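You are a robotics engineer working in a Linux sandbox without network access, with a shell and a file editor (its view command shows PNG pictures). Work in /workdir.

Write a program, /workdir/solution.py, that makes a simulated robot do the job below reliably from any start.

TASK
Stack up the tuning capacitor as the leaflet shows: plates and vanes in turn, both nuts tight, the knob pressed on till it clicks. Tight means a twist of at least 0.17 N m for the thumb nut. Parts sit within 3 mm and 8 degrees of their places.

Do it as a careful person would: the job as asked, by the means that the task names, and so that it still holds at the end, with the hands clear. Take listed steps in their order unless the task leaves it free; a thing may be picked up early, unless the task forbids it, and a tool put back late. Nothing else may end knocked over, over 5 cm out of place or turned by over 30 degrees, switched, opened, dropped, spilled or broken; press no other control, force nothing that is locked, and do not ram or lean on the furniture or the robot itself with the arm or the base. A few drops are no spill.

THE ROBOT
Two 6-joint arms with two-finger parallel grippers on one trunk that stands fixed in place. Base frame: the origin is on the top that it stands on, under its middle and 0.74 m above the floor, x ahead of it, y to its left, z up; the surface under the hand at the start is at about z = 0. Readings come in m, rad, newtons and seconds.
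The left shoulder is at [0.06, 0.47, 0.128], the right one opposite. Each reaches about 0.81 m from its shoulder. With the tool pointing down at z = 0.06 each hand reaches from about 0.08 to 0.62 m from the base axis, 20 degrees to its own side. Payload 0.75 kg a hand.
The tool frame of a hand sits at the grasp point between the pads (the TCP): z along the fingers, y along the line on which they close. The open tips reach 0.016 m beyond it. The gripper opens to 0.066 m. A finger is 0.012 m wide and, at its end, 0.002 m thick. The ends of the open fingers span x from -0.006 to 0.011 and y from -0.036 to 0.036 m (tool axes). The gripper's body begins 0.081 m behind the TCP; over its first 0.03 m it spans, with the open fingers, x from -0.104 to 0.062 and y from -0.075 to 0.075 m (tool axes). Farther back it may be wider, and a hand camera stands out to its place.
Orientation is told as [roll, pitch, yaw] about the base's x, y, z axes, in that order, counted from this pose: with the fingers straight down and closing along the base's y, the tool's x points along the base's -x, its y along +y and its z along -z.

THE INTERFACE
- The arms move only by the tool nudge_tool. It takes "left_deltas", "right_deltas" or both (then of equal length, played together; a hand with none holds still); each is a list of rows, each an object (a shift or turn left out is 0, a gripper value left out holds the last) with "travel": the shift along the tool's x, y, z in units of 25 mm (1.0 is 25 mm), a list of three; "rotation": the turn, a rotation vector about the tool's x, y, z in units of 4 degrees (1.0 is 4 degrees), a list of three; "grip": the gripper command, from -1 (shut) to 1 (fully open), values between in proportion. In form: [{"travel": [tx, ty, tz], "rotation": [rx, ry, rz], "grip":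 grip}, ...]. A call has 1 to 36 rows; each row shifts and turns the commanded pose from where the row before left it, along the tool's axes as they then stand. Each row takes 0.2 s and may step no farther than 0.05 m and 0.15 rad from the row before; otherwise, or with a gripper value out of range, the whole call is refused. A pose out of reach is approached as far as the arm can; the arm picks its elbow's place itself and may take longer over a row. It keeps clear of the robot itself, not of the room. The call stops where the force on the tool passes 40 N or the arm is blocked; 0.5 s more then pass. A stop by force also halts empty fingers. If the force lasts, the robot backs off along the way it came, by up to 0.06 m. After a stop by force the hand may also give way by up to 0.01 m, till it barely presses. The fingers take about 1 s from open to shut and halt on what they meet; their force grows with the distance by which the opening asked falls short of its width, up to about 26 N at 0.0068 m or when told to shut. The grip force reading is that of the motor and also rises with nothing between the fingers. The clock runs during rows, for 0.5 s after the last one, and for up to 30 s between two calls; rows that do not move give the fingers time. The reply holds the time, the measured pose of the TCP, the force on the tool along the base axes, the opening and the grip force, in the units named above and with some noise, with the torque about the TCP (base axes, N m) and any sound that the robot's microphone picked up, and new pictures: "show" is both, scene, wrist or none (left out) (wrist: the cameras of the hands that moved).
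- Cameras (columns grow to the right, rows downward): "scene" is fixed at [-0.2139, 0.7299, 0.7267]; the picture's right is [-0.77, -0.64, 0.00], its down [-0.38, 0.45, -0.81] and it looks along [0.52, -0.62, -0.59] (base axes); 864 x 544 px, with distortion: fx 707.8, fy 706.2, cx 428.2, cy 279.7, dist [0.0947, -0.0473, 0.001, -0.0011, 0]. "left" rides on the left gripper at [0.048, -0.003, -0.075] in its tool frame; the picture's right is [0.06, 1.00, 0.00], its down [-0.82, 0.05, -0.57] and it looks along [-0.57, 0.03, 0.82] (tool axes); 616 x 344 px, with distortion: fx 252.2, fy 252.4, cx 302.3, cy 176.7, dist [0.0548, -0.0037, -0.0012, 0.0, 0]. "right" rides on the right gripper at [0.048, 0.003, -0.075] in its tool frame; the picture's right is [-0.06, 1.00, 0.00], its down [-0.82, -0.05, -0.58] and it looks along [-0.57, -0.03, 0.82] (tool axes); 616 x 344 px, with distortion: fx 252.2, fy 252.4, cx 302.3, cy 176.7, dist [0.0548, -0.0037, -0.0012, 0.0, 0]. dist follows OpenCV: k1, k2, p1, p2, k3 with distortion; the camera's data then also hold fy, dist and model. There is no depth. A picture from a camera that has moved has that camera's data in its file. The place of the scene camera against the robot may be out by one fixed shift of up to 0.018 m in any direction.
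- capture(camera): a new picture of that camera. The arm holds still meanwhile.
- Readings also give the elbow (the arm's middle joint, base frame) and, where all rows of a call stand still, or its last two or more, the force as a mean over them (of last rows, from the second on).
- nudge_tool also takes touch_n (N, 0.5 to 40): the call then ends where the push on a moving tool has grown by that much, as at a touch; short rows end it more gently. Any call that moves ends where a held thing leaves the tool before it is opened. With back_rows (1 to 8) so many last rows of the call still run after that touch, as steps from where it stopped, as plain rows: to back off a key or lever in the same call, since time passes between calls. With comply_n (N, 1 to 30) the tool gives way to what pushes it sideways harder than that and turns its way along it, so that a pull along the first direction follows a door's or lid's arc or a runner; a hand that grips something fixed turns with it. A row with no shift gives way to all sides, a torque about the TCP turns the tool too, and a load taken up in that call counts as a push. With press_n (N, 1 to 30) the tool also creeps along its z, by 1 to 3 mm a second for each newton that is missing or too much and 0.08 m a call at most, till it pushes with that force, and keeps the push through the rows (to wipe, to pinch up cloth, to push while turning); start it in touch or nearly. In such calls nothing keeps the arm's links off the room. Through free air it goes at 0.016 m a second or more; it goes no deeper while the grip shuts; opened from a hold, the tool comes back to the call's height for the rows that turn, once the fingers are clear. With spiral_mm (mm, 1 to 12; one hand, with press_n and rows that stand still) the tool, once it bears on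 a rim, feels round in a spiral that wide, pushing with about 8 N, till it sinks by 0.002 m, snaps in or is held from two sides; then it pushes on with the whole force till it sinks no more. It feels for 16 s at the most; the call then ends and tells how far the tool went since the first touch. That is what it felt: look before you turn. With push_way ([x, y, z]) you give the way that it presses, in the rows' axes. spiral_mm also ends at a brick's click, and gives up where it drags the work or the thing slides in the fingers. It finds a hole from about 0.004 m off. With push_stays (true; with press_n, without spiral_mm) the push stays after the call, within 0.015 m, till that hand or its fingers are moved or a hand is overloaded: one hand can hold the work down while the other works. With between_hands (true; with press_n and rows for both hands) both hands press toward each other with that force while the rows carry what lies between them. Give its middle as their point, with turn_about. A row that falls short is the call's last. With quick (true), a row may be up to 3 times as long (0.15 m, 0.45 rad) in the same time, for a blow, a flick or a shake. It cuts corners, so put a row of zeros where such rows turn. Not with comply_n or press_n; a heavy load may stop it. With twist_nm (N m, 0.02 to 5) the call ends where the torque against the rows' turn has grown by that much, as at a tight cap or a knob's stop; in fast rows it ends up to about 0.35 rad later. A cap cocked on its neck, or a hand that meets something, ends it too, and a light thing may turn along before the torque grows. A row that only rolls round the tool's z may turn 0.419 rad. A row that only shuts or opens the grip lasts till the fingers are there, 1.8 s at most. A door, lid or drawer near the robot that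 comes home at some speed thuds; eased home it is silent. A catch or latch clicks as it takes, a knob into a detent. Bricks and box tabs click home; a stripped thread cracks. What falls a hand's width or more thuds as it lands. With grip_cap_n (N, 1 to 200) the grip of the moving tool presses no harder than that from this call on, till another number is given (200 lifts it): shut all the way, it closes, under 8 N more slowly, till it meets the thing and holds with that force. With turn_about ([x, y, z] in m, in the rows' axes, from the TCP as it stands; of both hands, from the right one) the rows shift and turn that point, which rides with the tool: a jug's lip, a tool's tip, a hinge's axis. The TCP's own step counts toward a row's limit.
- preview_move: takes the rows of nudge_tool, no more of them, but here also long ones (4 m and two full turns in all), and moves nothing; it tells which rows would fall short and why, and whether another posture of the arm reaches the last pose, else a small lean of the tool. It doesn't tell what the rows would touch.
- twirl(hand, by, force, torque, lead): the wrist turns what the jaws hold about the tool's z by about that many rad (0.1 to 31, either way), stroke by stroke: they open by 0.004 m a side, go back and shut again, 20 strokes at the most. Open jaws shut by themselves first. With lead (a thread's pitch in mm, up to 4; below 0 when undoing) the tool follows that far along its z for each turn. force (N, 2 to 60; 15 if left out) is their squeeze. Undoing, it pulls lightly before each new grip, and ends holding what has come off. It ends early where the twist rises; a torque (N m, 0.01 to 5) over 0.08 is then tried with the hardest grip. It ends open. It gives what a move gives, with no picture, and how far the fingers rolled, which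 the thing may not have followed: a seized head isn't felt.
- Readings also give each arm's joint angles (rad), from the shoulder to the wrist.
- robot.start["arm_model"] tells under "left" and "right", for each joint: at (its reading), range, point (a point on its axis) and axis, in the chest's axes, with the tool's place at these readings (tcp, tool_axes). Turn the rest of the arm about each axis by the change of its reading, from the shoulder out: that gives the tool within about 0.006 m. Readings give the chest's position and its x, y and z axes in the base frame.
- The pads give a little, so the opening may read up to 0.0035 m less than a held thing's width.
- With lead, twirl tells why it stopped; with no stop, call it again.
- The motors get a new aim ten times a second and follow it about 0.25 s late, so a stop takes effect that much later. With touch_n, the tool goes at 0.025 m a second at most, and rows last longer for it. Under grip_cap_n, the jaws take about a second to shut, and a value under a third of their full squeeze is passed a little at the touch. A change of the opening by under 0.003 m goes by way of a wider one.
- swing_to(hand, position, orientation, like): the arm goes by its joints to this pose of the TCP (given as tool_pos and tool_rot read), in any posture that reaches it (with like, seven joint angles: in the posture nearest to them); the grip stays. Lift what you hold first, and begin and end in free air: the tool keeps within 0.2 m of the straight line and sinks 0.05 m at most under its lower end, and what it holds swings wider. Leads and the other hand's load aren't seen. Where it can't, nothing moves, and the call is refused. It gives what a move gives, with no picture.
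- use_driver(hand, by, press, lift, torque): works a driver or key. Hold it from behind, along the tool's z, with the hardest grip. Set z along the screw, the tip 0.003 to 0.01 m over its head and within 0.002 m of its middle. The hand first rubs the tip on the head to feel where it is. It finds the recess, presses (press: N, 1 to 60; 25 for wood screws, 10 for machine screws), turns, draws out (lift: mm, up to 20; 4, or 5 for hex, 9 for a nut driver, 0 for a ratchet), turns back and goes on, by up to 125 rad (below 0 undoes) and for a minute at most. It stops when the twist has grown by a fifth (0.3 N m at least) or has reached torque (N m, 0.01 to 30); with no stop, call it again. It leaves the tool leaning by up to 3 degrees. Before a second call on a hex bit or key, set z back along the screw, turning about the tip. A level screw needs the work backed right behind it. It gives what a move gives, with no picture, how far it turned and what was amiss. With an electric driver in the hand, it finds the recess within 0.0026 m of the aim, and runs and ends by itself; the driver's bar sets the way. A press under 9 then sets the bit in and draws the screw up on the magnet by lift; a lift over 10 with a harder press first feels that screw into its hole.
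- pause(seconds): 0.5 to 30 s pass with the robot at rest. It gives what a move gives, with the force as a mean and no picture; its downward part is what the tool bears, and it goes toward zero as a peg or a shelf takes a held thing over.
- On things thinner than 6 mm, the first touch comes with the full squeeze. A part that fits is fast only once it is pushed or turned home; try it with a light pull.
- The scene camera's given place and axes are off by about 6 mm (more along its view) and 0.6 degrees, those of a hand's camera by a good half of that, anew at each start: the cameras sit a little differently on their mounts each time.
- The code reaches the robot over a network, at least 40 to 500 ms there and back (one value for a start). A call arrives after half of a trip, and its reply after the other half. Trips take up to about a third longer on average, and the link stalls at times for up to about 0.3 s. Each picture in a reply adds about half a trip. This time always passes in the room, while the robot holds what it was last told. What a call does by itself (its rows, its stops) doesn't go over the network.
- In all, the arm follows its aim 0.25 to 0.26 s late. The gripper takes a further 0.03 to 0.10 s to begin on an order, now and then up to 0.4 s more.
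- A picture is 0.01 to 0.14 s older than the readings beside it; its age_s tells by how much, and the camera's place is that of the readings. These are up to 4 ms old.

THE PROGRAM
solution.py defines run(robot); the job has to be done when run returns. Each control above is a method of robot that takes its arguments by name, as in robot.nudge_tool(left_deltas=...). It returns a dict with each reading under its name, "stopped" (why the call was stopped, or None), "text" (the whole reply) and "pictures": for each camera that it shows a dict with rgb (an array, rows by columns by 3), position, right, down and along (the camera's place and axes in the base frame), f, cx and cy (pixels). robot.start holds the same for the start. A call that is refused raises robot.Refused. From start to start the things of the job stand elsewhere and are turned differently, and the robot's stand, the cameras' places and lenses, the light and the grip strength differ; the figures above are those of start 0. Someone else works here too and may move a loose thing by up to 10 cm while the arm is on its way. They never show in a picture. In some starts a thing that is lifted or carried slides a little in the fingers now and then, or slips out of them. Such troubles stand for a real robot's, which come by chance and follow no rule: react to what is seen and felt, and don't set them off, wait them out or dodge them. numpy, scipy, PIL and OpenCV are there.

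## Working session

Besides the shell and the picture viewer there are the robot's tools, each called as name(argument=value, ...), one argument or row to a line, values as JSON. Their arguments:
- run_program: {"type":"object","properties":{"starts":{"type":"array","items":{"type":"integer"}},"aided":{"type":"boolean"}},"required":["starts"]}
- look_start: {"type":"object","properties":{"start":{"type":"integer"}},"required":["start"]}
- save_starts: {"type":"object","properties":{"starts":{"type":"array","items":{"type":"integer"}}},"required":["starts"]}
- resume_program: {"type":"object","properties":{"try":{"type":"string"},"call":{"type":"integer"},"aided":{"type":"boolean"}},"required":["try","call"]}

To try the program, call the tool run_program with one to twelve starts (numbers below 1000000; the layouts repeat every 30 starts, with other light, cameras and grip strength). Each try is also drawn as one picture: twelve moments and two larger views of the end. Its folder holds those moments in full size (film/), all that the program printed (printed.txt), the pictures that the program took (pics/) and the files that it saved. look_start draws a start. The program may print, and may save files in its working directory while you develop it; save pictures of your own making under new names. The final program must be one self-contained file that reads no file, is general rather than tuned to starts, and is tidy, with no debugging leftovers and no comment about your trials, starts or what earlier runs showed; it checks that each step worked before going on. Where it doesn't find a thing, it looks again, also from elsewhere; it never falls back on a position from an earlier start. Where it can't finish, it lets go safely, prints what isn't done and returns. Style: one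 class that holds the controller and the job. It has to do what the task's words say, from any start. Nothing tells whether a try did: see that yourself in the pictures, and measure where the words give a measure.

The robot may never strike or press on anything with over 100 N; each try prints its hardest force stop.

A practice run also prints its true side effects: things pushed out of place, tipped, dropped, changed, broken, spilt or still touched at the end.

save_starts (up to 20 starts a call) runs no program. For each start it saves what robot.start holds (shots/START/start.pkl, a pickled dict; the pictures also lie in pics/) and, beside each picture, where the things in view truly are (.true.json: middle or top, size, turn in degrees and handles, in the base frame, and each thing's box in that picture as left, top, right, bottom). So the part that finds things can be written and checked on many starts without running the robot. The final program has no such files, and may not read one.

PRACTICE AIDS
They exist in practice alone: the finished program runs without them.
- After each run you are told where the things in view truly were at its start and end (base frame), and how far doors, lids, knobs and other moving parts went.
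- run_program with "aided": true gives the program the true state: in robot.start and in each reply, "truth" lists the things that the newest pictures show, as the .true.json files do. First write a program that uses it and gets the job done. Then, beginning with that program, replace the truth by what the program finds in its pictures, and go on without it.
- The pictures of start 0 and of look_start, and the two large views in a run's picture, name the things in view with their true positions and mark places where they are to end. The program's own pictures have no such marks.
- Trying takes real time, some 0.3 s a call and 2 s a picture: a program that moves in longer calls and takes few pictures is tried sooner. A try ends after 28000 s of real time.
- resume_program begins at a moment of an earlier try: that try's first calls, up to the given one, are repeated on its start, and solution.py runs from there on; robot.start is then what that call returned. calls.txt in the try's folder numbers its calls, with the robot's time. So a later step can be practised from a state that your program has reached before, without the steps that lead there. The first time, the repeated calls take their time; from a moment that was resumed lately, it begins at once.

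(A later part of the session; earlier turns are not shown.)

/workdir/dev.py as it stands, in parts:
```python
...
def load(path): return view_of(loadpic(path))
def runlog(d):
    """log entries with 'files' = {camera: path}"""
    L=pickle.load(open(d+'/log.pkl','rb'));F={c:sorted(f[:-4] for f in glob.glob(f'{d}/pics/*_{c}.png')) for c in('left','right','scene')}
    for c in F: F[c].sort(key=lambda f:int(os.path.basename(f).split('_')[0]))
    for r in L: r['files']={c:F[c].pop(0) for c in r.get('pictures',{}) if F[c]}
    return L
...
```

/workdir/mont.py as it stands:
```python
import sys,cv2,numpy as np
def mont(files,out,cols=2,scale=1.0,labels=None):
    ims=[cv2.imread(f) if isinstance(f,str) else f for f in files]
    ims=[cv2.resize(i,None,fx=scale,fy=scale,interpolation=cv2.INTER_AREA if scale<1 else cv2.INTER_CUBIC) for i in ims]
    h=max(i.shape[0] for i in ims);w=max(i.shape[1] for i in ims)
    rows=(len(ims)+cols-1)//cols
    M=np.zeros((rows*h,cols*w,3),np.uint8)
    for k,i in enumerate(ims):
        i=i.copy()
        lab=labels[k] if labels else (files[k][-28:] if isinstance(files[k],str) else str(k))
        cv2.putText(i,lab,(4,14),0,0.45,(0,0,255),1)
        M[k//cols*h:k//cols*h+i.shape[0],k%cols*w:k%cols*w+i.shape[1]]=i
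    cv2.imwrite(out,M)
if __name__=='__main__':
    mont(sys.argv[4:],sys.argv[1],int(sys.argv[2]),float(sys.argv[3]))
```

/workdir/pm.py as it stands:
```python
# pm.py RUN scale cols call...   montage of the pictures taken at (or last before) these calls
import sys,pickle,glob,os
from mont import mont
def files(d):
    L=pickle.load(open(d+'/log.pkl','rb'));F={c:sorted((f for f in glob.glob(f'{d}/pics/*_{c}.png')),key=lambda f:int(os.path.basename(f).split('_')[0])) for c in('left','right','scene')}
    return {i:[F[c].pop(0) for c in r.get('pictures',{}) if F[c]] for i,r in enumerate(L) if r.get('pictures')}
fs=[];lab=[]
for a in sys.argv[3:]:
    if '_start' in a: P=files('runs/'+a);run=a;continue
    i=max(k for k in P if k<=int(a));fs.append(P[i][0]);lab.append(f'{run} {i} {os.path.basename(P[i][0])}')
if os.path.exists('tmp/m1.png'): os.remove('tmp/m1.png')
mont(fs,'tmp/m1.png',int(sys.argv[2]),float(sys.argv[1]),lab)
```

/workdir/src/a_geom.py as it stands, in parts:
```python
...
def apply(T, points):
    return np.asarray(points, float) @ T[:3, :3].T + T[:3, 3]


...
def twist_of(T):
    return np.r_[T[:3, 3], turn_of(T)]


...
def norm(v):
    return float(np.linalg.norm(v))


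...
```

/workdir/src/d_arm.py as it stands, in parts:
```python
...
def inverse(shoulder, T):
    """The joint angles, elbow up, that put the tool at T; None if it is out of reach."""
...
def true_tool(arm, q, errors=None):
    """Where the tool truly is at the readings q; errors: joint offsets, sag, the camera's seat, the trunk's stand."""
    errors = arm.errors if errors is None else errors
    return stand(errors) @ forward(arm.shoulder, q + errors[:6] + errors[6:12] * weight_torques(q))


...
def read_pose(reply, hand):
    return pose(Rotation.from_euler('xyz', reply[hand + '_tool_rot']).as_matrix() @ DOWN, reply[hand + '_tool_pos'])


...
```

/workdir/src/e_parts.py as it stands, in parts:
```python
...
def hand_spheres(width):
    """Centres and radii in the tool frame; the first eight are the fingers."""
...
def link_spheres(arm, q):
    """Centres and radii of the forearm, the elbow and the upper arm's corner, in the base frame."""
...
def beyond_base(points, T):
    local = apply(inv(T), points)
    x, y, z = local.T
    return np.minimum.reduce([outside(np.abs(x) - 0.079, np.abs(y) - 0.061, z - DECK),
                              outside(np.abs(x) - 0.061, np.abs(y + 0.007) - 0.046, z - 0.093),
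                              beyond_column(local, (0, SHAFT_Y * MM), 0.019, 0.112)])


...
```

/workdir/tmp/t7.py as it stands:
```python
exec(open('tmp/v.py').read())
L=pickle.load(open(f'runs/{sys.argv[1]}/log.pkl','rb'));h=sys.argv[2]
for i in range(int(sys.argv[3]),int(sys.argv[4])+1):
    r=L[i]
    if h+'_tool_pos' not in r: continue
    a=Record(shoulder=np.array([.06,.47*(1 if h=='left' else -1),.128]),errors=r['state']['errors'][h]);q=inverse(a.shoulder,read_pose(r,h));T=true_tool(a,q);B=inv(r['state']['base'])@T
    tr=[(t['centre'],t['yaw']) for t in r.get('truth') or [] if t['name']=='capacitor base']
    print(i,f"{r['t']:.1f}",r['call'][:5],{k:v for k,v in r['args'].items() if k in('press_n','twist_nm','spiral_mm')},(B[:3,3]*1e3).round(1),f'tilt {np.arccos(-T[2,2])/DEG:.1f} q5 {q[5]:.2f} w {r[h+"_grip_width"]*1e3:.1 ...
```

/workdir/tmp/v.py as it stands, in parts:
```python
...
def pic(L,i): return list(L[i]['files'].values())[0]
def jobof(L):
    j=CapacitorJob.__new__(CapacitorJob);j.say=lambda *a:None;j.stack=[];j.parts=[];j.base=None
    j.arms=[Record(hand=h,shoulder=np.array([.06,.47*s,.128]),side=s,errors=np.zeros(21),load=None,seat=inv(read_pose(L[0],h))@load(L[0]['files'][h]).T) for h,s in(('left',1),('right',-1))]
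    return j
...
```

```bash
cd /workdir; cat exp/probe.py exp/fp.py; for s in 22 3 19; do echo == $s; grep -E "stroke|twist|PROBE|probe|STOPPED" runs/025_start$s/trace.txt | cut -c1-200 | tail -42; done
```

```text
def probe(j,arm,step,seat,label,n,size):
    j.regrip(arm,j.astride(arm,step,.004,.7,seat));j.set_grip(arm,0);q0=arm.q[5];out=[]
    for k in range(n+1):
        j.roll(arm,arm.aim[5]+size*(k>0),show='wrist');t=j.nut_truth(step)
        out.append(f"{(arm.q[5]-q0)/DEG:.0f}:{j.reply[arm.hand+'_wrist_torque'][2]:.2f}:{t and t[0][1]}")
    j.say('PROBE',label,j.reply[arm.hand+'_grasp_force'],' '.join(out),(inv(true_tool(arm,arm.q))@seat)[:3,3]*1e3)
def tighten(j,arm,step,seat,turns=6.3):
    arm.load=None
    tight=j.run_down(arm,step,seat,turns)
    if tight:
        if len(j.stack)==10: probe(j,arm,step,seat,'A',9,.09)
        tight=j.twist_tight(arm,step,seat);probe(j,arm,step,seat,'B',5,.1)
    j.set_grip(arm,ASTRIDE);j.rise(arm,SHAFT_TOP+.028,still=0)
    if len(j.stack)==11 and turns==6.3:
        first=j.stack[-1];a=min(j.arms,key=lambda a:norm(a.shoulder-apply(j.base,first.seat[:3,3])));j.make_way(a)
        j.look(a,j.astride(a,first,.045),grip=ASTRIDE);b=j.base_below(j.look(a));seat=(j.base if b is None else b)@first.seat
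        probe(j,a,first,seat,'C',5,.1)
        j.regrip(a,j.astride(a,first,.004,.7,seat));j.note(j.robot.twirl(hand=a.hand,by=1.0,torque=.2,lead=1,force=30));j.swing(a,a.q)
        probe(j,a,first,seat,'D',7,-.1)
        j.set_grip(a,ASTRIDE);j.rise(a,SHAFT_TOP+.028,still=0)
        if a is not arm: j.make_way(arm);j.travel(arm,j.astride(arm,step,.05))
    return True
CapacitorJob.tighten=tighten
def probe(j,arm,step,seat,label,n,size):
    j.regrip(arm,j.astride(arm,step,.004,.7,seat));j.set_grip(arm,0);q0=arm.q[5];out=[]
    for k in range(n+1):
        j.roll(arm,arm.aim[5]+size*(k>0),show='wrist');t=j.nut_truth(step)
        out.append(f"{(arm.q[5]-q0)/DEG:.0f}:{j.reply[arm.hand+'_wrist_torque'][2]:.2f}:{t and t[0][1]}")
    j.say('PROBE',label,j.reply[arm.hand+'_grasp_force'],' '.join(out),(inv(true_tool(arm,arm.q))@seat)[:3,3]*1e3)
def tighten(j,arm,step,seat,turns=6.3):
    arm.load=None
    tight=j.run_down(arm,step,seat,turns)
    if tight:
        if len(j.stack)==10: probe(j,arm,step,seat,'A',9,.09)
        tight=j.twist_tight(arm,step,seat);probe(j,arm,step,seat,'B',5,.1)
    j.set_grip(arm,ASTRIDE);j.rise(arm,SHAFT_TOP+.028,still=0)
    if len(j.stack)==11 and turns==6.3:
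        first=j.stack[-1];a=min(j.arms,key=lambda a:norm(a.shoulder-apply(j.base,first.seat[:3,3])));j.make_way(a)
        j.look(a,j.astride(a,first,.045),grip=ASTRIDE);b=j.base_below(j.look(a));seat=(j.base if b is None else b)@first.seat
        probe(j,a,first,seat,'C',5,.1)
        j.regrip(a,j.astride(a,first,.004,.7,seat));j.note(j.robot.twirl(hand=a.hand,by=1.0,torque=.2,lead=1,force=30));j.swing(a,a.q)
        probe(j,a,first,seat,'D',7,-.1)
        j.set_grip(a,ASTRIDE);j.rise(a,SHAFT_TOP+.028,still=0)
        if a is not arm: j.make_way(arm);j.travel(arm,j.astride(arm,step,.05))
    return True
CapacitorJob.tighten=tighten
def nut_truth(j,step):
    p=apply(j.base,step.seat[:3,3]);return [(t['centre'][2],t['yaw'],t['tilt']) for t in j.reply.get('truth') or [] if t['name']=='thumb nut' and norm(t['centre'][:2]-p[:2])<.02]
def stack_truth(j):
    j.say('TRUTH',sorted(near_truth(j,KINDS),key=lambda t:t[1][2])[-2:])
CapacitorJob.nut_truth=nut_truth;CapacitorJob.stack_truth=stack_truth;CapacitorJob.dbg_show={'show':'wrist'}
def run(robot):
    import traceback
    spy=Spy(robot);j=CapacitorJob(spy);spy.job=j;spy.cap=1900
    try: j.run()
    except BaseException: j.say(traceback.format_exc());print(traceback.format_exc())
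    finally: spy.save()
== 22
255 716s STOPPED stopped in row 6 (right hand): the torque grew by the amount asked; the commanded pose is now the measured one
255 716s stroke 0.19 [0.6 -0.7 3.1] 0.0222 (-0.0900 0.22 -0.24) 32.80 ((0.0910 83.00 0))
260 727s stroke 1.06 [-0.7 -0.2 -3.8] 0.0229 (0.13 0.0200 0.10) 33.00 ((0.0900 132.00 0))
264 740s stroke 1.94 [-1.3 3.6 2.0] 0.0237 (0.15 0.0700 0.16) 32.70 ((0.0890 -174.00 0))
268 752s stroke 2.81 [-1.4 1.6 -3.5] 0.0233 (-0.0500 0.13 0.0800) 33.10 ((0.0880 -128.00 0))
270 761s stroke 3.68 [-1.1 1.2 1.5] 0.0238 (-0.0600 0.15 0.0700) 33.30 ((0.0870 -82.00 0))
274 772s stroke 4.55 [-1.5 1.0 2.9] 0.0237 (-0.0200 0.20 0.0600) 32.80 ((0.0860 -36.00 0))
278 785s stroke 5.43 [-1.0 -0.7 -3.1] 0.0233 (-0.0200 0.10 0.0900) 33.00 ((0.0860 11.00 0))
282 798s STOPPED stopped in row 15 (right hand): the torque grew by the amount asked; the commanded pose is now the measured one
282 798s stroke 6.21 [-1.1 2.6 3.6] 0.0237 (0.19 -0.15 -0.13) 33.10 ((0.0850 96.00 0))
296 816s PROBE A 33.10 0:-0.07:96.0 4:0.25:96.0 9:0.29:96.0 14:0.33:96.0 19:0.31:95.0 25:0.36:95.0 30:0.33:95.0 35:0.24:95.0 40:0.25:95.0 46:0.33:94.0 [6.1 1.6 20.9]
302 830s twist True 0.98 [6.0 1.6 18.5] 0.0236 (-0.26 0.25 0.34) ((0.0850 45.00 0))
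308 844s STOPPED stopped in row 9 (right hand): the torque grew by the amount asked; the commanded pose is now the measured one
308 844s twist False 0.78 [6.8 1.3 18.5] 0.0238 (-0.0200 -0.12 -0.14) ((0.0850 18.00 0))
318 856s PROBE B 33.30 -0:0.06:20.0 5:0.19:20.0 10:0.27:20.0 16:0.28:20.0 22:0.22:20.0 27:0.30:20.0 [3.3 1.0 19.9]
342 927s stroke 0.87 [0.3 0.3 5.5] 0.0235 (0.0000 0.0800 0.12) 33.60 ((0.0900 -67.00 0))
344 936s stroke 1.75 [0.2 -0.1 -1.6] 0.0239 (-0.0300 0.12 0.0900) 33.00 ((0.0890 -19.00 0))
348 947s stroke 2.62 [-0.2 -1.0 -2.3] 0.0235 (-0.0400 0.23 0.0300) 32.70 ((0.0880 28.00 0))
350 956s stroke 3.49 [-0.1 1.0 1.8] 0.0238 (-0.0400 0.12 0.0800) 33.40 ((0.0870 76.00 0))
352 964s stroke 4.37 [-0.1 1.6 1.8] 0.0236 (-0.15 0.15 0.0500) 33.10 ((0.0870 122.00 0))
356 978s stroke 5.24 [-0.3 1.0 3.0] 0.0235 (0.0200 0.19 0.17) 32.80 ((0.0860 167.00 0))
360 989s STOPPED stopped in row 15 (right hand): the torque grew by the amount asked; the commanded pose is now the measured one
360 989s stroke 6.08 [-0.1 -0.4 -3.4] 0.0237 (0.0800 0.0300 -0.30) 32.80 ((0.0850 -135.00 0))
366 1004s twist True 0.99 [5.3 0.8 18.6] 0.0239 (0.25 0.0300 0.23) ((0.0850 170.00 0))
372 1018s twist True 0.98 [4.9 1.2 18.7] 0.0242 (0.22 0.0300 0.26) ((0.0850 119.00 0))
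378 1031s STOPPED stopped in row 8 (right hand): the torque grew by the amount asked; the commanded pose is now the measured one
378 1031s twist False 0.67 [3.0 0.8 18.3] 0.0237 (-0.12 0.0600 -0.14) ((0.0850 86.00 0))
388 1043s PROBE B 33.50 -0:-0.11:88.0 5:0.31:87.0 10:0.26:87.0 16:0.25:87.0 22:0.38:87.0 27:0.27:87.0 [2.5 0.9 19.3]
403 1067s PROBE C 33.10 0:0.08:25.0 5:0.33:25.0 11:0.31:25.0 17:0.24:25.0 22:0.27:25.0 28:0.25:25.0 [2.1 0.3 22.2]
407 1113s TEXT t: 1112.7 | fingers rolled: 0.087 | strokes: 2 | stopped: the twist at the wrist rose to the torque asked for
407 1113s STOPPED the twist at the wrist rose to the torque asked for
420 1128s PROBE D 32.80 0:0.00:25.0 -5:-0.18:25.0 -11:-0.30:25.0 -16:-0.33:25.0 -22:-0.33:25.0 -28:-0.35:25.0 -34:-0.31:25.0 -39:-0.30:25.0 [4.1 -0.3 21.6]
== 3
169 559s STOPPED stopped in row 10 (left hand): the held thing left the tool; the commanded pose is now the measured one
298 908s stroke 0.87 [-0.3 0.0 2.1] 0.0239 (0.0500 -0.16 0.0800) 32.80 ((0.0900 57.00 0))
300 918s stroke 1.75 [0.0 -1.3 -2.0] 0.0236 (0.0300 -0.18 0.0600) 32.80 ((0.0890 104.00 0))
304 930s stroke 2.62 [-0.1 -3.1 -4.3] 0.0236 (-0.0800 0.0700 0.12) 33.00 ((0.0880 151.00 0))
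308 941s stroke 3.50 [-1.1 2.8 -0.8] 0.0236 (-0.0400 0.0700 0.11) 32.60 ((0.0870 -163.00 0))
312 953s stroke 4.37 [-0.8 -1.6 -3.7] 0.0233 (0.0800 -0.0800 0.0900) 33.40 ((0.0870 -115.00 0))
316 967s STOPPED stopped in row 15 (right hand): the torque grew by the amount asked; the commanded pose is now the measured one
316 967s stroke 5.19 [-1.8 3.3 3.0] 0.0237 (0.0000 -0.17 -0.12) 32.30 ((0.0860 -48.00 0))
330 987s PROBE A 32.80 -0:0.06:-47.0 4:0.07:-51.0 9:0.07:-56.0 15:0.10:-61.0 20:0.15:-67.0 25:0.11:-72.0 30:0.12:-77.0 35:0.13:-82.0 41:0.11:-87.0 46:0.08:-92.0 [2.9 0.8 21.6]
336 1001s twist True 0.98 [3.6 1.0 17.8] 0.0239 (0.13 -0.12 0.24) ((0.0860 -147.00 0))
342 1016s twist True 0.98 [4.9 1.1 17.8] 0.0237 (0.29 -0.16 0.18) ((0.0850 156.00 0))
348 1029s twist True 0.99 [5.0 0.8 17.8] 0.0234 (0.30 -0.0600 0.27) ((0.0850 100.00 0))
354 1043s twist True 0.99 [3.9 0.9 17.8] 0.0236 (-0.0700 -0.0300 0.26) ((0.0850 45.00 0))
360 1058s twist True 0.99 [4.6 0.8 17.6] 0.0237 (0.27 0.0700 0.18) ((0.0850 -11.00 0))
370 1072s PROBE B 32.50 0:-0.07:-11.0 5:0.20:-12.0 11:0.20:-13.0 16:0.28:-14.0 22:0.18:-14.0 27:0.29:-14.0 [3.0 0.3 21.3]
386 1127s STOPPED stopped in row 1 (right hand): the force on the tool passed its limit at 40 N (the readings are from after the stop); the commanded pose is now the measured one
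421 1218s stroke 0.87 [0.2 -0.2 2.7] 0.0232 (-0.0100 0.16 0.0600) 33.10 ((0.0900 -171.00 0))
423 1226s stroke 1.75 [-0.1 1.2 -1.7] 0.0232 (0.0600 0.15 0.0900) 33.30 ((0.0890 -124.00 0))
427 1237s stroke 2.62 [-0.2 -0.5 -2.8] 0.0236 (0.0100 0.0500 0.0600) 33.00 ((0.0880 -76.00 0))
429 1246s stroke 3.49 [-0.2 1.0 -0.3] 0.0238 (0.0400 0.11 0.0500) 33.20 ((0.0870 -29.00 0))
431 1255s stroke 4.37 [-0.5 -1.4 1.1] 0.0238 (0.0200 0.17 0.0500) 33.30 ((0.0870 17.00 0))
435 1266s stroke 5.24 [-0.5 0.1 2.6] 0.0237 (0.0000 0.13 0.0600) 33.00 ((0.0860 63.00 0))
439 1278s STOPPED stopped in row 15 (right hand): the torque grew by the amount asked; the commanded pose is now the measured one
439 1278s stroke 6.09 [-0.3 0.2 -2.5] 0.0234 (-0.0800 0.0700 -0.28) 32.90 ((0.0850 116.00 0))
445 1293s twist True 0.99 [5.6 1.1 17.5] 0.0238 (0.21 0.0200 0.30) ((0.0850 60.00 0))
451 1307s twist True 0.99 [5.5 1.3 17.3] 0.0238 (0.27 -0.0100 0.23) ((0.0850 6.00 0))
457 1320s STOPPED stopped in row 7 (right hand): the torque grew by the amount asked; the commanded pose is now the measured one
457 1320s twist False 0.48 [4.1 1.1 17.1] 0.0237 (-0.13 0.0000 -0.20) ((0.0850 -15.00 0))
467 1334s PROBE B 33.20 0:0.01:-13.0 5:0.28:-13.0 11:0.22:-13.0 16:0.22:-13.0 22:0.22:-13.0 28:0.28:-13.0 [3.6 1.3 23.3]
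482 1360s PROBE C 33.30 0:-0.01:-18.0 5:0.34:-18.0 10:0.26:-18.0 16:0.21:-19.0 22:0.25:-19.0 28:0.22:-19.0 [2.7 0.6 19.9]
486 1387s TEXT t: 1386.8 | stops so far: 1, the hardest at 40 N | fingers rolled: 0.087 | strokes: 2 | stopped: the twist at the wrist rose to the torque asked for
486 1387s STOPPED the twist at the wrist rose to the torque asked for
499 1403s PROBE D 33.20 0:-0.03:-16.0 -5:-0.26:-15.0 -11:-0.22:-10.0 -16:-0.23:-4.0 -22:-0.13:2.0 -28:-0.12:7.0 -34:-0.11:13.0 -40:-0.12:19.0 [1.4 0.3 20.7]
== 19
304 938s stroke 0.87 [0.1 0.8 4.3] 0.0236 (0.0300 0.0300 0.0400) 29.90 ((0.0900 -105.00 0))
306 946s stroke 1.75 [1.3 -1.6 -1.0] 0.0238 (0.0100 -0.0800 0.0600) 30.00 ((0.0890 -60.00 0))
308 956s stroke 2.62 [0.6 -0.6 -1.3] 0.0237 (0.0200 -0.16 0.0300) 30.10 ((0.0880 -14.00 0))
312 967s stroke 3.49 [0.5 -0.8 -3.1] 0.0238 (-0.21 0.0600 0.0800) 29.60 ((0.0870 31.00 0))
314 975s stroke 4.37 [-0.3 1.1 -1.3] 0.0239 (-0.25 -0.0700 0.0600) 29.50 ((0.0870 77.00 0))
316 984s stroke 5.24 [-0.0 0.3 -1.2] 0.0236 (-0.23 -0.0200 0.10) 30.00 ((0.0860 122.00 0))
318 993s STOPPED stopped in row 15 (left hand): the torque grew by the amount asked; the commanded pose is now the measured one
318 993s stroke 6.09 [-0.0104 0.3242 -0.1411] 0.0237 (0.0000 0.0300 -0.24) 30.30 ((0.0850 174.00 0))
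332 1014s PROBE A 29.80 0:0.05:174.0 4:0.29:174.0 9:0.37:174.0 14:0.28:173.0 19:0.35:173.0 24:0.34:172.0 30:0.25:172.0 35:0.33:172.0 40:0.30:171.0 46:0.30:171.0 [6.4 0.3 22.9]
338 1030s twist True 0.98 [4.4 0.1 17.5] 0.0235 (-0.37 -0.0100 0.19) ((0.0850 118.00 0))
344 1045s twist True 0.98 [3.2 0.3 17.3] 0.0239 (-0.34 -0.0800 0.19) ((0.0850 64.00 0))
350 1059s STOPPED stopped in row 8 (left hand): the torque grew by the amount asked; the commanded pose is now the measured one
350 1059s twist False 0.54 [4.1 0.3 17.2] 0.0238 (0.27 0.25 -0.22) ((0.0850 40.00 0))
360 1073s PROBE B 30.30 -0:-0.03:40.0 5:0.24:40.0 11:0.20:40.0 16:0.17:40.0 23:0.07:40.0 28:0.19:40.0 [3.9 0.2 18.5]
396 1173s stroke 0.87 [0.5 1.1 2.6] 0.0222 (-0.0100 -0.0600 0.0800) 29.60 ((0.0900 -56.00 0))
400 1185s stroke 1.75 [5.2 9.5 0.8] 0.0239 (-0.0400 0.27 0.0900) 29.90 ((0.0890 -10.00 0))
404 1196s stroke 2.62 [4.8 1.8 0.5] 0.0236 (0.0000 0.12 0.0400) 30.00 ((0.0880 41.00 0))
408 1207s stroke 3.49 [4.8 2.4 1.0] 0.0238 (-0.12 0.17 0.0700) 30.10 ((0.0880 90.00 0))
412 1218s stroke 4.37 [5.2 2.5 1.4] 0.0238 (-0.0900 -0.0700 0.0900) 29.90 ((0.0870 138.00 0))
416 1230s stroke 5.24 [4.9 1.0 1.6] 0.0234 (0.0000 0.13 0.0400) 29.80 ((0.0860 -173.00 0))
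420 1241s STOPPED stopped in row 15 (right hand): the torque grew by the amount asked; the commanded pose is now the measured one
420 1241s stroke 6.11 [4.8 1.5 2.2] 0.0238 (0.0000 0.14 -0.24) 30.20 ((0.0850 -117.00 0))
426 1257s STOPPED stopped in row 10 (right hand): the torque grew by the amount asked; the commanded pose is now the measured one
426 1257s twist False 0.78 [4.7 -2.0 18.6] 0.0237 (-0.0300 0.0600 -0.32) ((0.0850 -159.00 0))
436 1271s PROBE B 29.80 0:-0.04:-159.0 5:0.34:-159.0 10:0.37:-159.0 16:0.30:-159.0 22:0.32:-159.0 28:0.18:-159.0 [-0.7 -0.5 21.4]
451 1298s PROBE C 30.40 0:0.09:43.0 5:0.27:43.0 11:0.25:43.0 16:0.32:43.0 22:0.34:43.0 28:0.31:43.0 [1.9 -1.0 23.6]
455 1322s TEXT t: 1321.5 | fingers rolled: 0.0 | strokes: 2 | stopped: the twist at the wrist rose to the torque asked for
455 1322s STOPPED the twist at the wrist rose to the torque asked for
468 1339s PROBE D 30.00 0:-0.04:43.0 -5:-0.37:43.0 -11:-0.27:43.0 -16:-0.27:43.0 -22:-0.27:43.0 -28:-0.23:43.0 -34:-0.33:43.0 -40:-0.33:44.0 [3.3 -0.3 23.0]
```

```bash
cd /workdir; python3 st.py runs/025_start18 runs/025_start28 runs/025_start11 2>/dev/null | cut -c1-900; cat st.py | head -40; cat dev.py; cat tmp/v.py | head -70; grep -n "def likeness" -A6 src/*.py; cat src/g_map.py
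```

```text
# st.py RUN... : per step: time, and notable events
import sys,re
for d in sys.argv[1:]:
    out=[];cur=None;t0=0
    for l in open(f'runs/{d}/trace.txt'):
        p=l.split()
        if len(p)<3 or not p[0].isdigit(): continue
        i,t,w=p[0],int(p[1][:-1]),p[2]
        if w=='=====':
            if p[-1]=='0': out.append(f'\n  {p[3]}{p[4][:2]}@{i}/{t}s' if 0 else f'| {p[3]}{p[4][:2]}@{i}/{t}:')
            else: out.append('+')
        elif w=='plunged': out.append('p')
        elif w=='shut': out.append('g' if abs(float(p[3])-float(p[4])+.0008)<.004 else f'G{float(p[3])*1e3:.0f}')
        elif w=='put': out.append('D')
        elif w=='LOST': out.append('L')
        elif w=='pull': out.append('PULL')
        elif w=='stroke': out.append('s')
        elif w=='twist': out.append('t' if p[3]=='True' else 'T')
        elif w=='cannot': out.append('X')
        elif w=='TIGHT': out.append('!')
        elif w=='SWING': out.append('R')
        elif w=='SEAT': out.append('o')
        elif w=='calibrated': out.append('c')
        elif w=='found' and p[3]=='base': out.append('B')
        elif w=='found' and p[3]=='collar': out.append('f')
        elif w=='STOPPED' and 'torque' not in l and 'twist' not in l: out.append('[F]' if 'force' in l else '[slip]' if 'left the' in l else '[blk]' if 'block' in l else '[?]')
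        elif w=='real': out.append(f' END {t}s')
    print(d,''.join(out))
import os; os.environ['OMP_NUM_THREADS']='1'; os.environ['OPENBLAS_NUM_THREADS']='1'
import glob,json,pickle,sys,time
sys.path.insert(0,'/workdir')
from mont import mont
for _f in sorted(glob.glob('/workdir/src/*.py')):
    if os.path.basename(_f)<'m': exec(compile(open(_f).read(),_f,'exec'))
_j=''.join(open(f).read() for f in sorted(glob.glob('/workdir/src/*.py')) if os.path.basename(f)>='m')
if _j: open('/workdir/tmp/JOB.py','w').write(_j);exec(compile(_j,'/workdir/tmp/JOB.py','exec'))
np.set_printoptions(linewidth=200,suppress=True,precision=4)
def loadpic(path):
    p=json.load(open(path+'.json'));p['rgb']=cv2.imread(path+'.png')[...,::-1].copy();return p
def load(path): return view_of(loadpic(path))
def runlog(d):
    """log entries with 'files' = {camera: path}"""
    L=pickle.load(open(d+'/log.pkl','rb'));F={c:sorted(f[:-4] for f in glob.glob(f'{d}/pics/*_{c}.png')) for c in('left','right','scene')}
    for c in F: F[c].sort(key=lambda f:int(os.path.basename(f).split('_')[0]))
    for r in L: r['files']={c:F[c].pop(0) for c in r.get('pictures',{}) if F[c]}
    return L
def draw(v,items,sc=3,crop=True,pad=8):
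    im=cv2.resize(v.rgb[...,::-1],None,fx=sc,fy=sc,interpolation=cv2.INTER_CUBIC);A=[]
    for k,(S,T,*cov) in enumerate(items):
        _,uv,_=seen_edges(v,S,T,*cov);A.append(uv)
        for u in (uv+.5)*sc-.5: cv2.circle(im,tuple((u*8).round().astype(int)),7,[(255,0,255),(255,255,0),(0,0,255),(255,0,0)][k%4],-1,cv2.LINE_AA,3)
    uv=np.vstack(A) if A else []
    if crop and len(uv):
        a=np.maximum((uv.min(0)-pad)*sc,0).astype(int);b=((uv.max(0)+pad)*sc).astype(int);im=im[a[1]:b[1],a[0]:b[0]]
    return im
def truth(s):
    T={}
    for f in sorted(glob.glob(f'/workdir/shots/{s%30}/pics/*.true.json')):
        for t in json.load(open(f))['things']: T[(t['name'],tuple(t['centre']))]=t
    return list(T.values())
exec(open('dev.py').read())
def crop(f,c,r=45,sc=3):
    im=cv2.imread(f+'.png');im=cv2.copyMakeBorder(im,r,r,r,r,0);x,y=map(int,c);return cv2.resize(im[y:y+2*r,x:x+2*r],None,fx=sc,fy=sc,interpolation=cv2.INTER_CUBIC)
def pic(L,i): return list(L[i]['files'].values())[0]
def jobof(L):
    j=CapacitorJob.__new__(CapacitorJob);j.say=lambda *a:None;j.stack=[];j.parts=[];j.base=None
    j.arms=[Record(hand=h,shoulder=np.array([.06,.47*s,.128]),side=s,errors=np.zeros(21),load=None,seat=inv(read_pose(L[0],h))@load(L[0]['files'][h]).T) for h,s in(('left',1),('right',-1))]
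    return j
def viewat(j,L,i,errors=None):
    r=L[i];h=list(r['files'])[0];a=j.arms[h=='right'];a.errors=(errors or r['state']['errors'])[h];k=i
    while h+'_tool_pos' not in L[k]: k-=1
    a.q=inverse(a.shoulder,read_pose(L[k],h));a.width=L[k][h+'_grip_width'];j.base=r['state']['base']
    return j.wrist_view(a,{'pictures':{h:loadpic(r['files'][h])}})
def nearest(v,r,name):
    T=[t for t in r['truth'] if t['name']==name]
    return min(T,key=lambda t:norm(t['centre']-v.T[:3,3])) if T else None
def joint(V,Ts,make,par,free,sig,reaches=(3,2,2,1.5,1.5,1.5)):
    par=dict(par);Ts=list(Ts);T0=list(Ts)
    for reach in reaches:
        S=make(par);Sk=[make({**par,k:par[k]+.01}) for k in free];H=np.eye(len(free))*1.;g=np.zeros(len(free));R=[]
        for i,v in enumerate(V):
            Ts[i]=T=fit_shape(v,S,Ts[i],sig,(reach,),prior=T0[i]).T;eye=inv(T)[:3,3]
            P,tg,seen=outline(S,eye);pl=apply(T,P);uv=project(v,pl);seen&=shows(v,uv);al=project(v,pl+tg@T[:3,:3].T*1e-4)-uv;al/=np.linalg.norm(al,axis=1)[:,None]+1e-9
            P,uv,n=P[seen],uv[seen],np.c_[al[seen,1],-al[seen,0]];off,st=find_edges(v,uv,n,np.ceil(reach),.6*reach)
            J=((np.array([project(v,apply(T@twist(d),P)) for d in np.eye(6)*1e-5])-uv)*n).sum(2).T/1e-5
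            K=((np.array([project(v,apply(T,outline(s,eye)[0][seen])) for s in Sk])-uv)*n).sum(2).T/.01
            w=np.minimum(st/15,1)/(1+(off/(.35*reach))**2)**2/.25;A=np.linalg.inv(J.T@(w[:,None]*J)+np.diag(1/np.square(sig)));B=K.T@(w[:,None]*J)
            pr=J.T@(w*off)-twist_of(inv(T0[i])@T)/np.square(sig)
            H+=K.T@(w[:,None]*K)-B@A@B.T;g+=K.T@(w*off)-B@A@pr;R.append(off[st>0])
        x=np.linalg.solve(H,g)*1.3
        for k,d in zip(free,x): par[k]+=d
    sd=np.sqrt(np.diag(np.linalg.inv(H)))
    print(' '.join(f'{k}={par[k]:.2f}({s:.2f})' for k,s in zip(free,sd)),'mad',np.median(np.abs(np.concatenate(R))).round(3))
    return par,Ts
src/a_geom.py:99:def likeness(a, b):
src/a_geom.py-100-    """Near 1 for two poses of a hand that would take hold in the same way, near 0 for unlike ones."""
src/a_geom.py-101-    step = twist_of(inv(a) @ b)
src/a_geom.py-102-    return np.exp(-(norm(step[:3]) / 0.015) ** 2 - (norm(step[3:]) / 0.45) ** 2)
src/a_geom.py-103-
src/a_geom.py-104-
src/a_geom.py-105-def turned_about(T, point, rot):


# ---------------------------------------------------------------- the table from above

CELL = 0.003
GRID = np.stack(np.meshgrid(np.arange(0, 0.84, CELL), np.arange(-0.78, 0.78, CELL), 0.0, indexing='ij'), -1)[:, :, 0]
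SURVEY = ((0.22, 0.4, -2.62), (0.38, 0.4, -2.62), (0.3, 0.1, -1.05), (0.45, 0.4, 0.52), (0.38, 0.4, 1.05), (0.38, 0.2, 2.09))


def mat_mask(view):
    """The pixels that show the bare green mat."""
    smooth = cv2.blur(view.image, (3, 3)) + 4
    chroma = np.log(smooth[..., 1:2] / smooth[..., ::2])
    green = (chroma.sum(-1) > 0.22) & (chroma[..., 0] > 0.05) & (chroma[..., 1] > -0.05) & (view.clear > 0)
    if green.sum() < 300:
        return np.zeros_like(green)
    return (np.linalg.norm(chroma - np.median(chroma[green], 0), axis=-1) < 0.15) & (view.clear > 0)


def mat_at(view, points, within_reach=0.6):
    """For points in the base frame: 1 where the view shows mat, -1 where it shows something else, 0 if unseen."""
    local = apply(inv(view.T), points)
    pixels = project(view, local)
    column, row = np.moveaxis(np.clip(np.rint(pixels), 0, np.subtract(view.clear.shape[::-1], 1)).astype(int), -1, 0)
    seen = (view.clear[row, column] > 0) & (local[..., 2] > 0.03) & (np.linalg.norm(local, axis=-1) < within_reach)
    return seen * (2 * view.mat[row, column].astype(int) - 1)


def fit_leaflet(views):
    """The leaflet's pose: its face hides the mat, which shows just outside of it."""
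    def rim(margin):
        side, rise = np.linspace(-1, 1, 17) * (LEAFLET_HALF - 0.01), np.linspace(0.05, 0.9, 8)
        edges = [np.c_[LEAFLET_DEPTH * (rise - 1), 0 * rise + s * (LEAFLET_HALF + margin), LEAFLET_HEIGHT * rise] for s in (-1, 1)]
        return np.vstack([np.c_[0 * side - LEAFLET_DEPTH - margin, side, 0 * side], *edges])

    inner, outer = np.vstack([rim(-0.004), rim(-0.02)]), np.vstack([rim(0.004), rim(0.012)])
    best = np.array([0.6, 0.0, 0.0])
    for step, count in ((0.016, 11), (0.006, 4), (0.002, 3)):
        steps = np.arange(-count, count + 1) * step
        trials = best + np.array(list(itertools.product(steps, steps, np.array([-2.5, 0, 2.5]) * step)))
        inside, beside = (np.array([apply(flat(*trial), points) for trial in trials]) for points in (inner, outer))
        scores = sum((mat_at(v, beside) > 0).sum(1) - 1.5 * (mat_at(v, inside) > 0).sum(1) for v in views)
        best = trials[np.argmax(scores)]
    return flat(*best)


def swept(points, way, margin):
    """Which points (in the base's frame) its slab comes within margin of, as it is moved by way."""
    half, way = np.array([0.079, 0.061]) + margin, np.where(np.abs(way[:2]) < 1e-6, 1e-6, way[:2])
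    enter, leave = np.sort([(points[:, :2] - half) / way, (points[:, :2] + half) / way], 0)
    return np.maximum(enter.max(1), 0) < np.minimum(leave.min(1), 1)
```

```bash
cd /workdir; cat > tmp/t20.py <<'E'
import pickle,sys,numpy as np
for r in sys.argv[1:]:
    L=pickle.load(open(f'/workdir/runs/{r}/log.pkl','rb'))
    last=None;out=[]
    for i,e in enumerate(L):
        for t in e.get('truth') or []:
            if 'base' in t['name'] or 'frame' in t['name']:
                c=np.r_[t['centre'][:2],t['yaw']/1000]
                if last is None or np.linalg.norm(c-last)>.006: out.append(f"{i}@{e['t']:.0f}s[{e['tag']}] {c[0]:.3f},{c[1]:.3f},{t['yaw']}");last=c
    print(r,' | '.join(out))
E
python3 tmp/t20.py $(ls runs | grep -E "^02[35]")
```

```text
023_start0 0@0s[start] 0.325,-0.012,169.0 | 36@182s[shift] 0.313,-0.007,170.0
023_start18 0@0s[start] 0.417,-0.019,-32.0 | 46@229s[shift] 0.410,-0.023,-32.0 | 47@230s[shift] 0.403,-0.025,-32.0 | 48@231s[shift] 0.395,-0.027,-32.0 | 49@232s[shift] 0.387,-0.028,-32.0 | 50@234s[shift] 0.376,-0.027,-32.0 | 51@235s[shift] 0.361,-0.026,-32.0 | 52@236s[shift] 0.344,-0.026,-32.0 | 53@238s[shift] 0.332,-0.027,-31.0
023_start22 0@0s[start] 0.290,-0.031,-93.0 | 340@920s[step10] 0.297,-0.014,-96.0
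023_start27 0@0s[start] 0.222,-0.074,1.0 | 33@166s[shift] 0.224,-0.062,2.0 | 34@166s[shift] 0.225,-0.050,1.0 | 35@167s[shift] 0.225,-0.036,0.0 | 36@168s[shift] 0.224,-0.030,0.0
025_start11 0@0s[start] 0.349,-0.072,-97.0 | 35@181s[shift] 0.343,-0.069,-97.0 | 37@183s[shift] 0.327,-0.060,-97.0 | 38@184s[shift] 0.307,-0.049,-96.0 | 39@185s[shift] 0.291,-0.041,-96.0
025_start15 0@0s[start] 0.350,0.005,-90.0 | 31@173s[shift] 0.342,0.002,-89.0 | 32@175s[shift] 0.333,-0.002,-87.0 | 33@176s[shift] 0.318,-0.009,-83.0 | 34@178s[shift] 0.303,-0.015,-79.0 | 35@179s[shift] 0.296,-0.017,-77.0
025_start18 0@0s[start] 0.417,-0.019,-32.0 | 45@232s[shift] 0.410,-0.023,-32.0 | 46@233s[shift] 0.402,-0.026,-32.0 | 47@235s[shift] 0.394,-0.027,-32.0 | 48@236s[shift] 0.384,-0.028,-32.0 | 49@238s[shift] 0.372,-0.027,-32.0 | 50@239s[shift] 0.357,-0.027,-32.0 | 51@240s[shift] 0.341,-0.027,-33.0 | 52@241s[shift] 0.331,-0.027,-32.0 | 313@1073s[step9] 0.357,-0.004,-9.0
025_start19 0@0s[start] 0.305,-0.047,-92.0 | 34@183s[shift] 0.300,-0.044,-94.0 | 36@185s[shift] 0.293,-0.040,-97.0
025_start22 0@0s[start] 0.290,-0.031,-93.0
025_start28 0@0s[start] 0.335,-0.047,-10.0 | 35@182s[shift] 0.324,-0.040,-14.0
025_start3 0@0s[start] 0.288,0.038,-7.0 | 33@179s[shift] 0.275,0.030,-7.0 | 34@180s[shift] 0.260,0.022,-6.0 | 35@181s[shift] 0.244,0.013,-5.0
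025_start7 0@0s[start] 0.344,-0.108,3.0 | 46@211s[shift] 0.337,-0.096,4.0 | 47@212s[shift] 0.329,-0.086,5.0 | 48@213s[shift] 0.318,-0.072,6.0 | 49@214s[shift] 0.308,-0.056,6.0 | 50@215s[shift] 0.299,-0.041,8.0
```

```bash
cd /workdir; python3 st.py 025_start18 025_start28 025_start11 | cut -c1-900; awk '$1>=296 && $1<=330' runs/025_start18/trace.txt | cut -c1-190 | head -70; python3 tmp/t7.py 025_start18 left 303 314;  python3 tmp/t7.py 025_start18 right 303 314
```

```text
025_start18 BccfgDPULLcc| 0pl@62/292:gppD+G28+gpo| 1va@109/437:gpo| 2pl@126/485:gpD+gpo| 3va@163/601:gpo| 4pl@181/654:gpo| 5va@199/704:gpo| 6pl@216/756:gD[slip]L+fL+fgD+gpo| 7va@274/951:gpo| 8en@292/1003:gpo| 9co@310/1057:gD+gDcBcc+gpo| 10th@380/1321:gpsssssssstTo| 11th@457/1519:gD+gD+gD+gD+gD+gD+gD+gD+gD+gD+gD+gD END 1901s
025_start28 BccfPULLcc| 0pl@45/227:gpo| 1va@66/291:gpo| 2pl@83/336:gpo| 3va@100/383:gpo| 4pl@122/438:gpo| 5va@141/489:gpo| 6pl@159/535:G55+G57++++++++++ END 986s
025_start11 BccfPULLcc| 0pl@49/229:G57+gpo| 1va@89/309:gpo| 2pl@107/353:gpo| 3va@125/398:gpo| 4pl@142/443:G0+G57+gpo| 5va@180/541:gpo| 6pl@198/586:gD+gpo| 7va@229/663:gpo| 8en@248/711:gpo| 9co@265/754:gpo| 10th@284/797:gpssssssstttTooo| 11th@369/996:L+f!fff END 1202s
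296 1018s locate end plate (0.91 170 [0.3811 0.1516 0.0188] 6.68)
297 1022s settle 1 [-0.1084 0.7787 -0.3329]
298 1024s at grasp [-0.0116 0.0494 0.3326] [2.5 -0.9 0.8 -5.6 -0.6 -6.9] (0.30 -0.90 0.90)
299 1026s shut 0.0534 0.0540
300 1029s load (0.92 157 [2.8 0.7 1.7 0.0 5.7 21.4])
302 1037s load (0.86 157 [-0.1 0.0 -0.1 -2.7 -0.8 0.5])
302 1037s below (0.82 95 [-0.4 0.0 -0.6 0.1 2.5 -0.1])
305 1045s settle 3 [0.2 0.9 -1.1 0.1 0.7 -1.4]
305 1045s over [-0.1 0.8 4.6 -0.1 0.6 5.3]
306 1048s load (0.87 157 [0.0 -0.0 0.1 3.7 1.0 -0.2])
306 1048s plunged [-0.1 1.2 -19.5 -0.1 0.7 -22.3] 0.0039 (-1.10 0.80 -0.10)
307 1050s lowered -0.0020 [0.9024 -0.5766 0.6423 0.9017 -0.2112 0.7336] (2.40 -3.70 10.10)
310 1057s below (0.66 237 [-0.2 0.2 -0.1 -0.1 -1.9 3.6])
310 1057s SEAT end plate 0.75 170 [0.3 -0.5 0.4 -13.0 -7.7 -2.7] -0.0076 (0.75 0.75 0.48 0.47 0.39 0.40 0.34 0.29 0.11 0.11 0.0800 0.0500)
310 1057s TRUTH ((brass v [335.0 -44.0 65.0] -32.00 0) (ceramic [330.0 -26.0 75.0] -32.00 0))
310 1057s ===== 9 collar 0
310 1057s grasp right 15 1.68 2.18 34.61
312 1068s locate collar (0.87 80 [0.4866 -0.1829 0.0122] 39.52)
312 1068s grasp right 11 1.26 2.06 32.24
313 1073s locate collar (0.84 80 [0.4875 -0.1831 0.0115] 39.95)
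313 1073s grasp right 11 1.27 1.79 32.48
315 1076s locate collar (0.83 80 [0.4872 -0.1831 0.0115] 40.11)
317 1082s settle 2 [-0.1777 0.3451 -0.5612]
318 1084s at grasp [0.0639 -0.0849 -0.3219] [-2.0 1.7 0.7 0.6 -2.6 -4.8] (6.70 8.40 0.50)
319 1085s shut 0.0169 0.0177
320 1088s load (0.92 51 [-0.7 -1.8 0.4 -83.8 32.9 -79.9])
320 1088s put down collar [0.4495 -0.1515 0.0187]
324 1099s ===== 9 collar 1
324 1099s grasp right 11 0.0000 0.12 0.0000
325 1102s locate collar (0.87 65 [0.4509 -0.1487 0.0065] 18.40)
325 1102s grasp right 10 0.48 0.65 18.40
326 1105s locate collar (0.84 81 [0.4509 -0.1495 0.0066] 0.46)
326 1105s grasp right 10 0.26 0.33 9.82
328 1109s locate collar (0.81 80 [0.4504 -0.1501 0.0072] 0.69)
329 1112s settle 1 [-0.5886 0.6893 0.1355]
330 1114s at grasp [-0.1843 -0.3612 0.3716] [0.3 0.8 0.4 0.5 0.1 3.1] (-0.20 -1.50 5.60)
303 1039.7 nudge {} [-27.5   1.4 122.3] tilt 0.5 q5 -0.50 w 53.4 [0.4, -1.9, 0.3] [0.04, 0.11, 0.04] [([0.329, -0.027, 0.051], -32.0)] 
304 1042.3 nudge {} [-28.7   1.4 122.4] tilt 0.5 q5 -0.50 w 53.4 [1.2, -0.9, 0.1] [0.0, 0.07, 0.03] [([0.329, -0.027, 0.051], -32.0)] 
305 1044.8 nudge {} [-29.4   1.4 121.9] tilt 0.6 q5 -0.49 w 53.4 [0.5, -1.5, 0.6] [0.06, 0.08, 0.03] [([0.329, -0.027, 0.051], -32.0)] 
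306 1048.0 nudge {} [-28.9   1.5  96.7] tilt 1.9 q5 -0.49 w 53.4 [-1.1, 0.8, -0.1] [-0.09, -0.08, 0.02] [([0.329, -0.027, 0.051], -32.0)] 
307 1050.2 nudge {} [-28.3   0.2  86.5] tilt 0.3 q5 -0.50 w 53.4 [2.4, -3.7, 10.1] [0.34, 0.1, 0.01] [([0.329, -0.027, 0.051], -32.0)] 
308 1052.7 nudge {} [-28.4   0.2  86.6] tilt 0.4 q5 -0.50 w 66.1 [-0.1, 0.6, -0.6] [-0.02, -0.07, -0.01] [([0.329, -0.027, 0.051], -32.0)] 
309 1055.1 nudge {} [-27.6  -0.2 147.2] tilt 0.3 q5 -0.50 w 66.1 [-3.9, 8.3, -2.1] [-0.06, -0.01, -0.02] [([0.329, -0.027, 0.051], -32.0)] 
310 1056.7 nudge {} [-27.5  -0.2 147.3] tilt 0.3 q5 -0.50 w 66.1 [-3.5, 7.7, -2.4] [-0.01, -0.04, 0.01] [([0.329, -0.027, 0.051], -32.0)] 
311 1062.1 nudge {} [-247.2  366.2  282.5] tilt 1.7 q5 -0.51 w 66.1 [3.2, -0.5, 2.6] [0.05, -0.01, 0.0] [([0.329, -0.027, 0.051], -32.0)] 
312 1067.7 nudge {} [-249.   365.8  281.9] tilt 1.7 q5 -0.51 w 66.1 [3.7, -1.8, 2.1] [0.05, 0.03, 0.05] [([0.329, -0.027, 0.051], -32.0)] 
313 1072.9 nudge {} [-249.4  365.8  281.7] tilt 1.7 q5 -0.51 w 66.1 [2.1, 0.9, 0.9] [0.02, -0.01, -0.01] [([0.357, -0.004, 0.051], -9.0)] 
303 1039.7 nudge {} [ 193.9 -336.6  286.1] tilt 2.1 q5 0.01 w 65.9 [0.4, 0.6, 0.0] [-0.01, 0.0, 0.01] [([0.329, -0.027, 0.051], -32.0)] 
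304 1042.3 nudge {} [ 193.9 -336.7  286.1] tilt 2.1 q5 0.01 w 65.9 [1.1, 0.7, 1.3] [-0.04, 0.02, 0.02] [([0.329, -0.027, 0.051], -32.0)] 
305 1044.8 nudge {} [ 193.9 -336.7  286.2] tilt 2.1 q5 0.01 w 65.9 [1.6, 0.1, 1.3] [-0.01, 0.02, -0.03] [([0.329, -0.027, 0.051], -32.0)] 
306 1048.0 nudge {} [ 193.8 -337.   286.5] tilt 2.1 q5 0.01 w 65.9 [0.8, 0.0, 0.1] [0.01, -0.01, 0.0] [([0.329, -0.027, 0.051], -32.0)] 
307 1050.2 nudge {} [ 193.8 -337.   286.5] tilt 2.1 q5 0.01 w 65.9 [0.7, 0.2, -0.3] [0.0, -0.01, -0.01] [([0.329, -0.027, 0.051], -32.0)] 
308 1052.7 nudge {} [ 193.9 -337.1  286.6] tilt 2.1 q5 0.01 w 65.9 [0.8, -0.3, 0.3] [-0.05, -0.01, 0.0] [([0.329, -0.027, 0.051], -32.0)] 
309 1055.1 nudge {} [ 193.9 -337.1  286.6] tilt 2.1 q5 0.01 w 65.9 [0.7, -0.7, 0.4] [-0.02, 0.0, 0.01] [([0.329, -0.027, 0.051], -32.0)] 
310 1056.7 nudge {} [ 193.8 -337.1  286.6] tilt 2.1 q5 0.01 w 65.9 [0.3, 0.4, -0.3] [0.0, -0.02, 0.03] [([0.329, -0.027, 0.051], -32.0)] 
311 1062.1 nudge {} [ 193.8 -337.1  286.7] tilt 2.1 q5 0.01 w 65.9 [0.9, 0.3, 0.3] [-0.03, 0.01, 0.01] [([0.329, -0.027, 0.051], -32.0)] 
312 1067.7 nudge {} [184.1 -43.7  48.7] tilt 34.8 q5 -1.65 w 65.9 [-4.8, -4.7, 0.7] [0.13, 0.04, -0.02] [([0.329, -0.027, 0.051], -32.0)] 
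313 1072.9 nudge {} [193.9 -33.5  54.4] tilt 32.6 q5 -0.46 w 65.9 [-7.7, -7.5, 0.1] [0.03, -0.05, 0.06] [([0.357, -0.004, 0.051], -9.0)] 
```

```bash
cd /workdir; cat > tmp/t21.py <<'E'
exec(open('tmp/v.py').read())
L=runlog('runs/025_start18');j=jobof(L);a=j.arms[1];a.errors=L[312]['state']['errors']['right'];j.base=L[312]['state']['base']
qs=[inverse(a.shoulder,read_pose(L[i],'right')) for i in (311,312,313)]
print(qs);print(twist_of(j.base),L[313]['args'],L[313]['text'][:300])
for s in np.linspace(0,1,11):
    q=qs[1]*(1-s)+qs[2]*s;T=true_tool(a,q);h=hand_spheres(.066);c=apply(T,h[:,:3]);g=beyond_base(c,j.base)-h[:,3];l=link_spheres(a,q);g2=beyond_base(l[:,:3],j.base)-l[:,3]
    print(round(s,1),g.min().round(3),g.argmin(),c[g.argmin()],g2.min().round(3))
print(pic(L,312),pic(L,313))
E
python3 tmp/t21.py; python3 pm.py 1.3 2 025_start18 312 313 | tail -1
```

```text
[array([ 0.201 , -0.3112,  1.7114, -0.0021,  1.7364,  0.0137]), array([ 0.8791,  0.6708,  1.2978, -0.6566,  1.3186, -1.6474]), array([ 0.8037,  1.0294,  0.5808, -0.4739,  1.9106, -0.4597])]
[ 0.3365 -0.0257  0.0001  0.0001 -0.0001 -0.5604] {'show': 'wrist'} t: 1072.9
left_tool_pos: [0.3169, 0.4173, 0.2832]
left_tool_rot: [0.002, 0.002, 0.309]
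left_force: [2.1, 0.9, 0.9]
left_mean force: [2.29, -1.14, 0.98]
left_wrist_torque: [0.02, -0.01, -0.01]
left_grip_width: 0.0661
left_grasp_force: 0.0
left_joint angles: [0.202, -0.304, 0.0, 1.703, 0.0, 1.744, 0.5
0.0 -0.02 12 [ 0.3527 -0.0899  0.1052] 0.099
0.1 -0.02 12 [ 0.3662 -0.0749  0.1052] 0.098
0.2 -0.019 12 [ 0.3808 -0.0613  0.1056] 0.097
0.3 -0.019 12 [ 0.3963 -0.0495  0.1063] 0.096
0.4 -0.014 12 [ 0.4123 -0.0396  0.1073] 0.097
0.5 -0.006 12 [ 0.4287 -0.0318  0.1086] 0.097
0.6 0.008 12 [ 0.4452 -0.0262  0.1101] 0.098
0.7 0.024 12 [ 0.4615 -0.0228  0.1117] 0.098
0.8 0.032 10 [ 0.4214 -0.1061  0.1242] 0.098
0.9 0.031 10 [ 0.4251 -0.0988  0.1226] 0.099
1.0 0.03 10 [ 0.4294 -0.0922  0.1211] 0.099
runs/025_start18/pics/358_right runs/025_start18/pics/359_right
```

```bash
cd /workdir; cat > tmp/t22.py <<'E'
# jumps of things while no hand is near
import pickle,sys,numpy as np
for r in sys.argv[1:]:
    L=pickle.load(open(f'/workdir/runs/{r}/log.pkl','rb'))
    known=[];out=[]
    for i,e in enumerate(L):
        for t in e.get('truth') or []:
            c=np.array(t['centre']);n=t['name']
            m=[k for k in known if k[0]==n and np.linalg.norm(k[1]-c)<.008]
            if m: m[0][1]=c;continue
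            known.append([n,c])
            if i>0:
                k=i
                while 'left_tool_pos' not in L[k]: k-=1
                d=min(np.linalg.norm(np.array(L[k][h+'_tool_pos'])-c) for h in('left','right'))
                if d>.06 and c[2]<.06 and e['tag'] not in('survey',) and ('base' not in n or e['tag']!='shift'): out.append(f"{i}@{e['t']:.0f}s[{e['tag']}] {n[:14]} {c[0]:.3f},{c[1]:.3f},{c[2]:.3f} d{d:.2f}")
    print(r,'\n   '+'\n   '.join(out[:9]))
E
python3 tmp/t22.py $(ls runs | grep -E "^025") | cut -c1-100
```

```text
025_start11 
   97@331s[step1] brass vane 0.529,-0.413,0.008 d0.16
   109@362s[step2] red test lead 0.369,0.530,0.003 d0.21
   372@1010s[step11] blue plug 0.246,-0.537,0.007 d0.26
025_start15 
   21@96s[calib] blue plug 0.246,-0.487,0.007 d0.29
   45@218s[shift] red plug 0.256,0.553,0.007 d0.33
   264@900s[step8] red test lead 0.369,0.580,0.003 d0.19
025_start18 
   116@459s[step1] brass vane 0.298,-0.172,0.006 d0.14
   236@822s[step6] notched plate 0.060,0.007,0.006 d0.11
   313@1073s[step9] capacitor base 0.357,-0.004,0.051 d0.20
   313@1073s[step9] notched plate 0.358,0.009,0.041 d0.21
   313@1073s[step9] notched plate 0.358,0.009,0.053 d0.21
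   313@1073s[step9] notched plate 0.358,0.009,0.029 d0.21
   313@1073s[step9] brass vane 0.369,-0.018,0.041 d0.18
   313@1073s[step9] brass vane 0.369,-0.018,0.053 d0.18
   313@1073s[step9] brass vane 0.369,-0.018,0.029 d0.18
025_start19 
   49@249s[step0] yellow plug 0.196,0.448,0.007 d0.31
025_start22 
   48@212s[step1] blue plug 0.196,-0.483,0.007 d0.23
   184@552s[step8] yellow plug 0.196,0.447,0.007 d0.18
025_start28 
   143@498s[step5] blue plug 0.196,-0.482,0.007 d0.17
025_start3 
   162@542s[step6] yellow plug 0.196,0.493,0.007 d0.25
   169@559s[step6] notched plate 0.147,0.274,0.009 d0.08
   206@680s[step7] blue plug 0.196,-0.383,0.007 d0.29
025_start7 
   61@271s[step0] yellow plug 0.245,0.343,0.008 d0.19
   63@275s[step0] notched plate 0.104,0.199,0.006 d0.14
   83@330s[step1] blue plug 0.381,-0.575,0.007 d0.24
   212@677s[step7] blue test lead 0.506,-0.590,0.003 d0.24
   347@1018s[step11] blue plug 0.386,-0.630,0.007 d0.09
   438@1269s[step11] thumb nut 0.576,-0.498,0.013 d0.08
```

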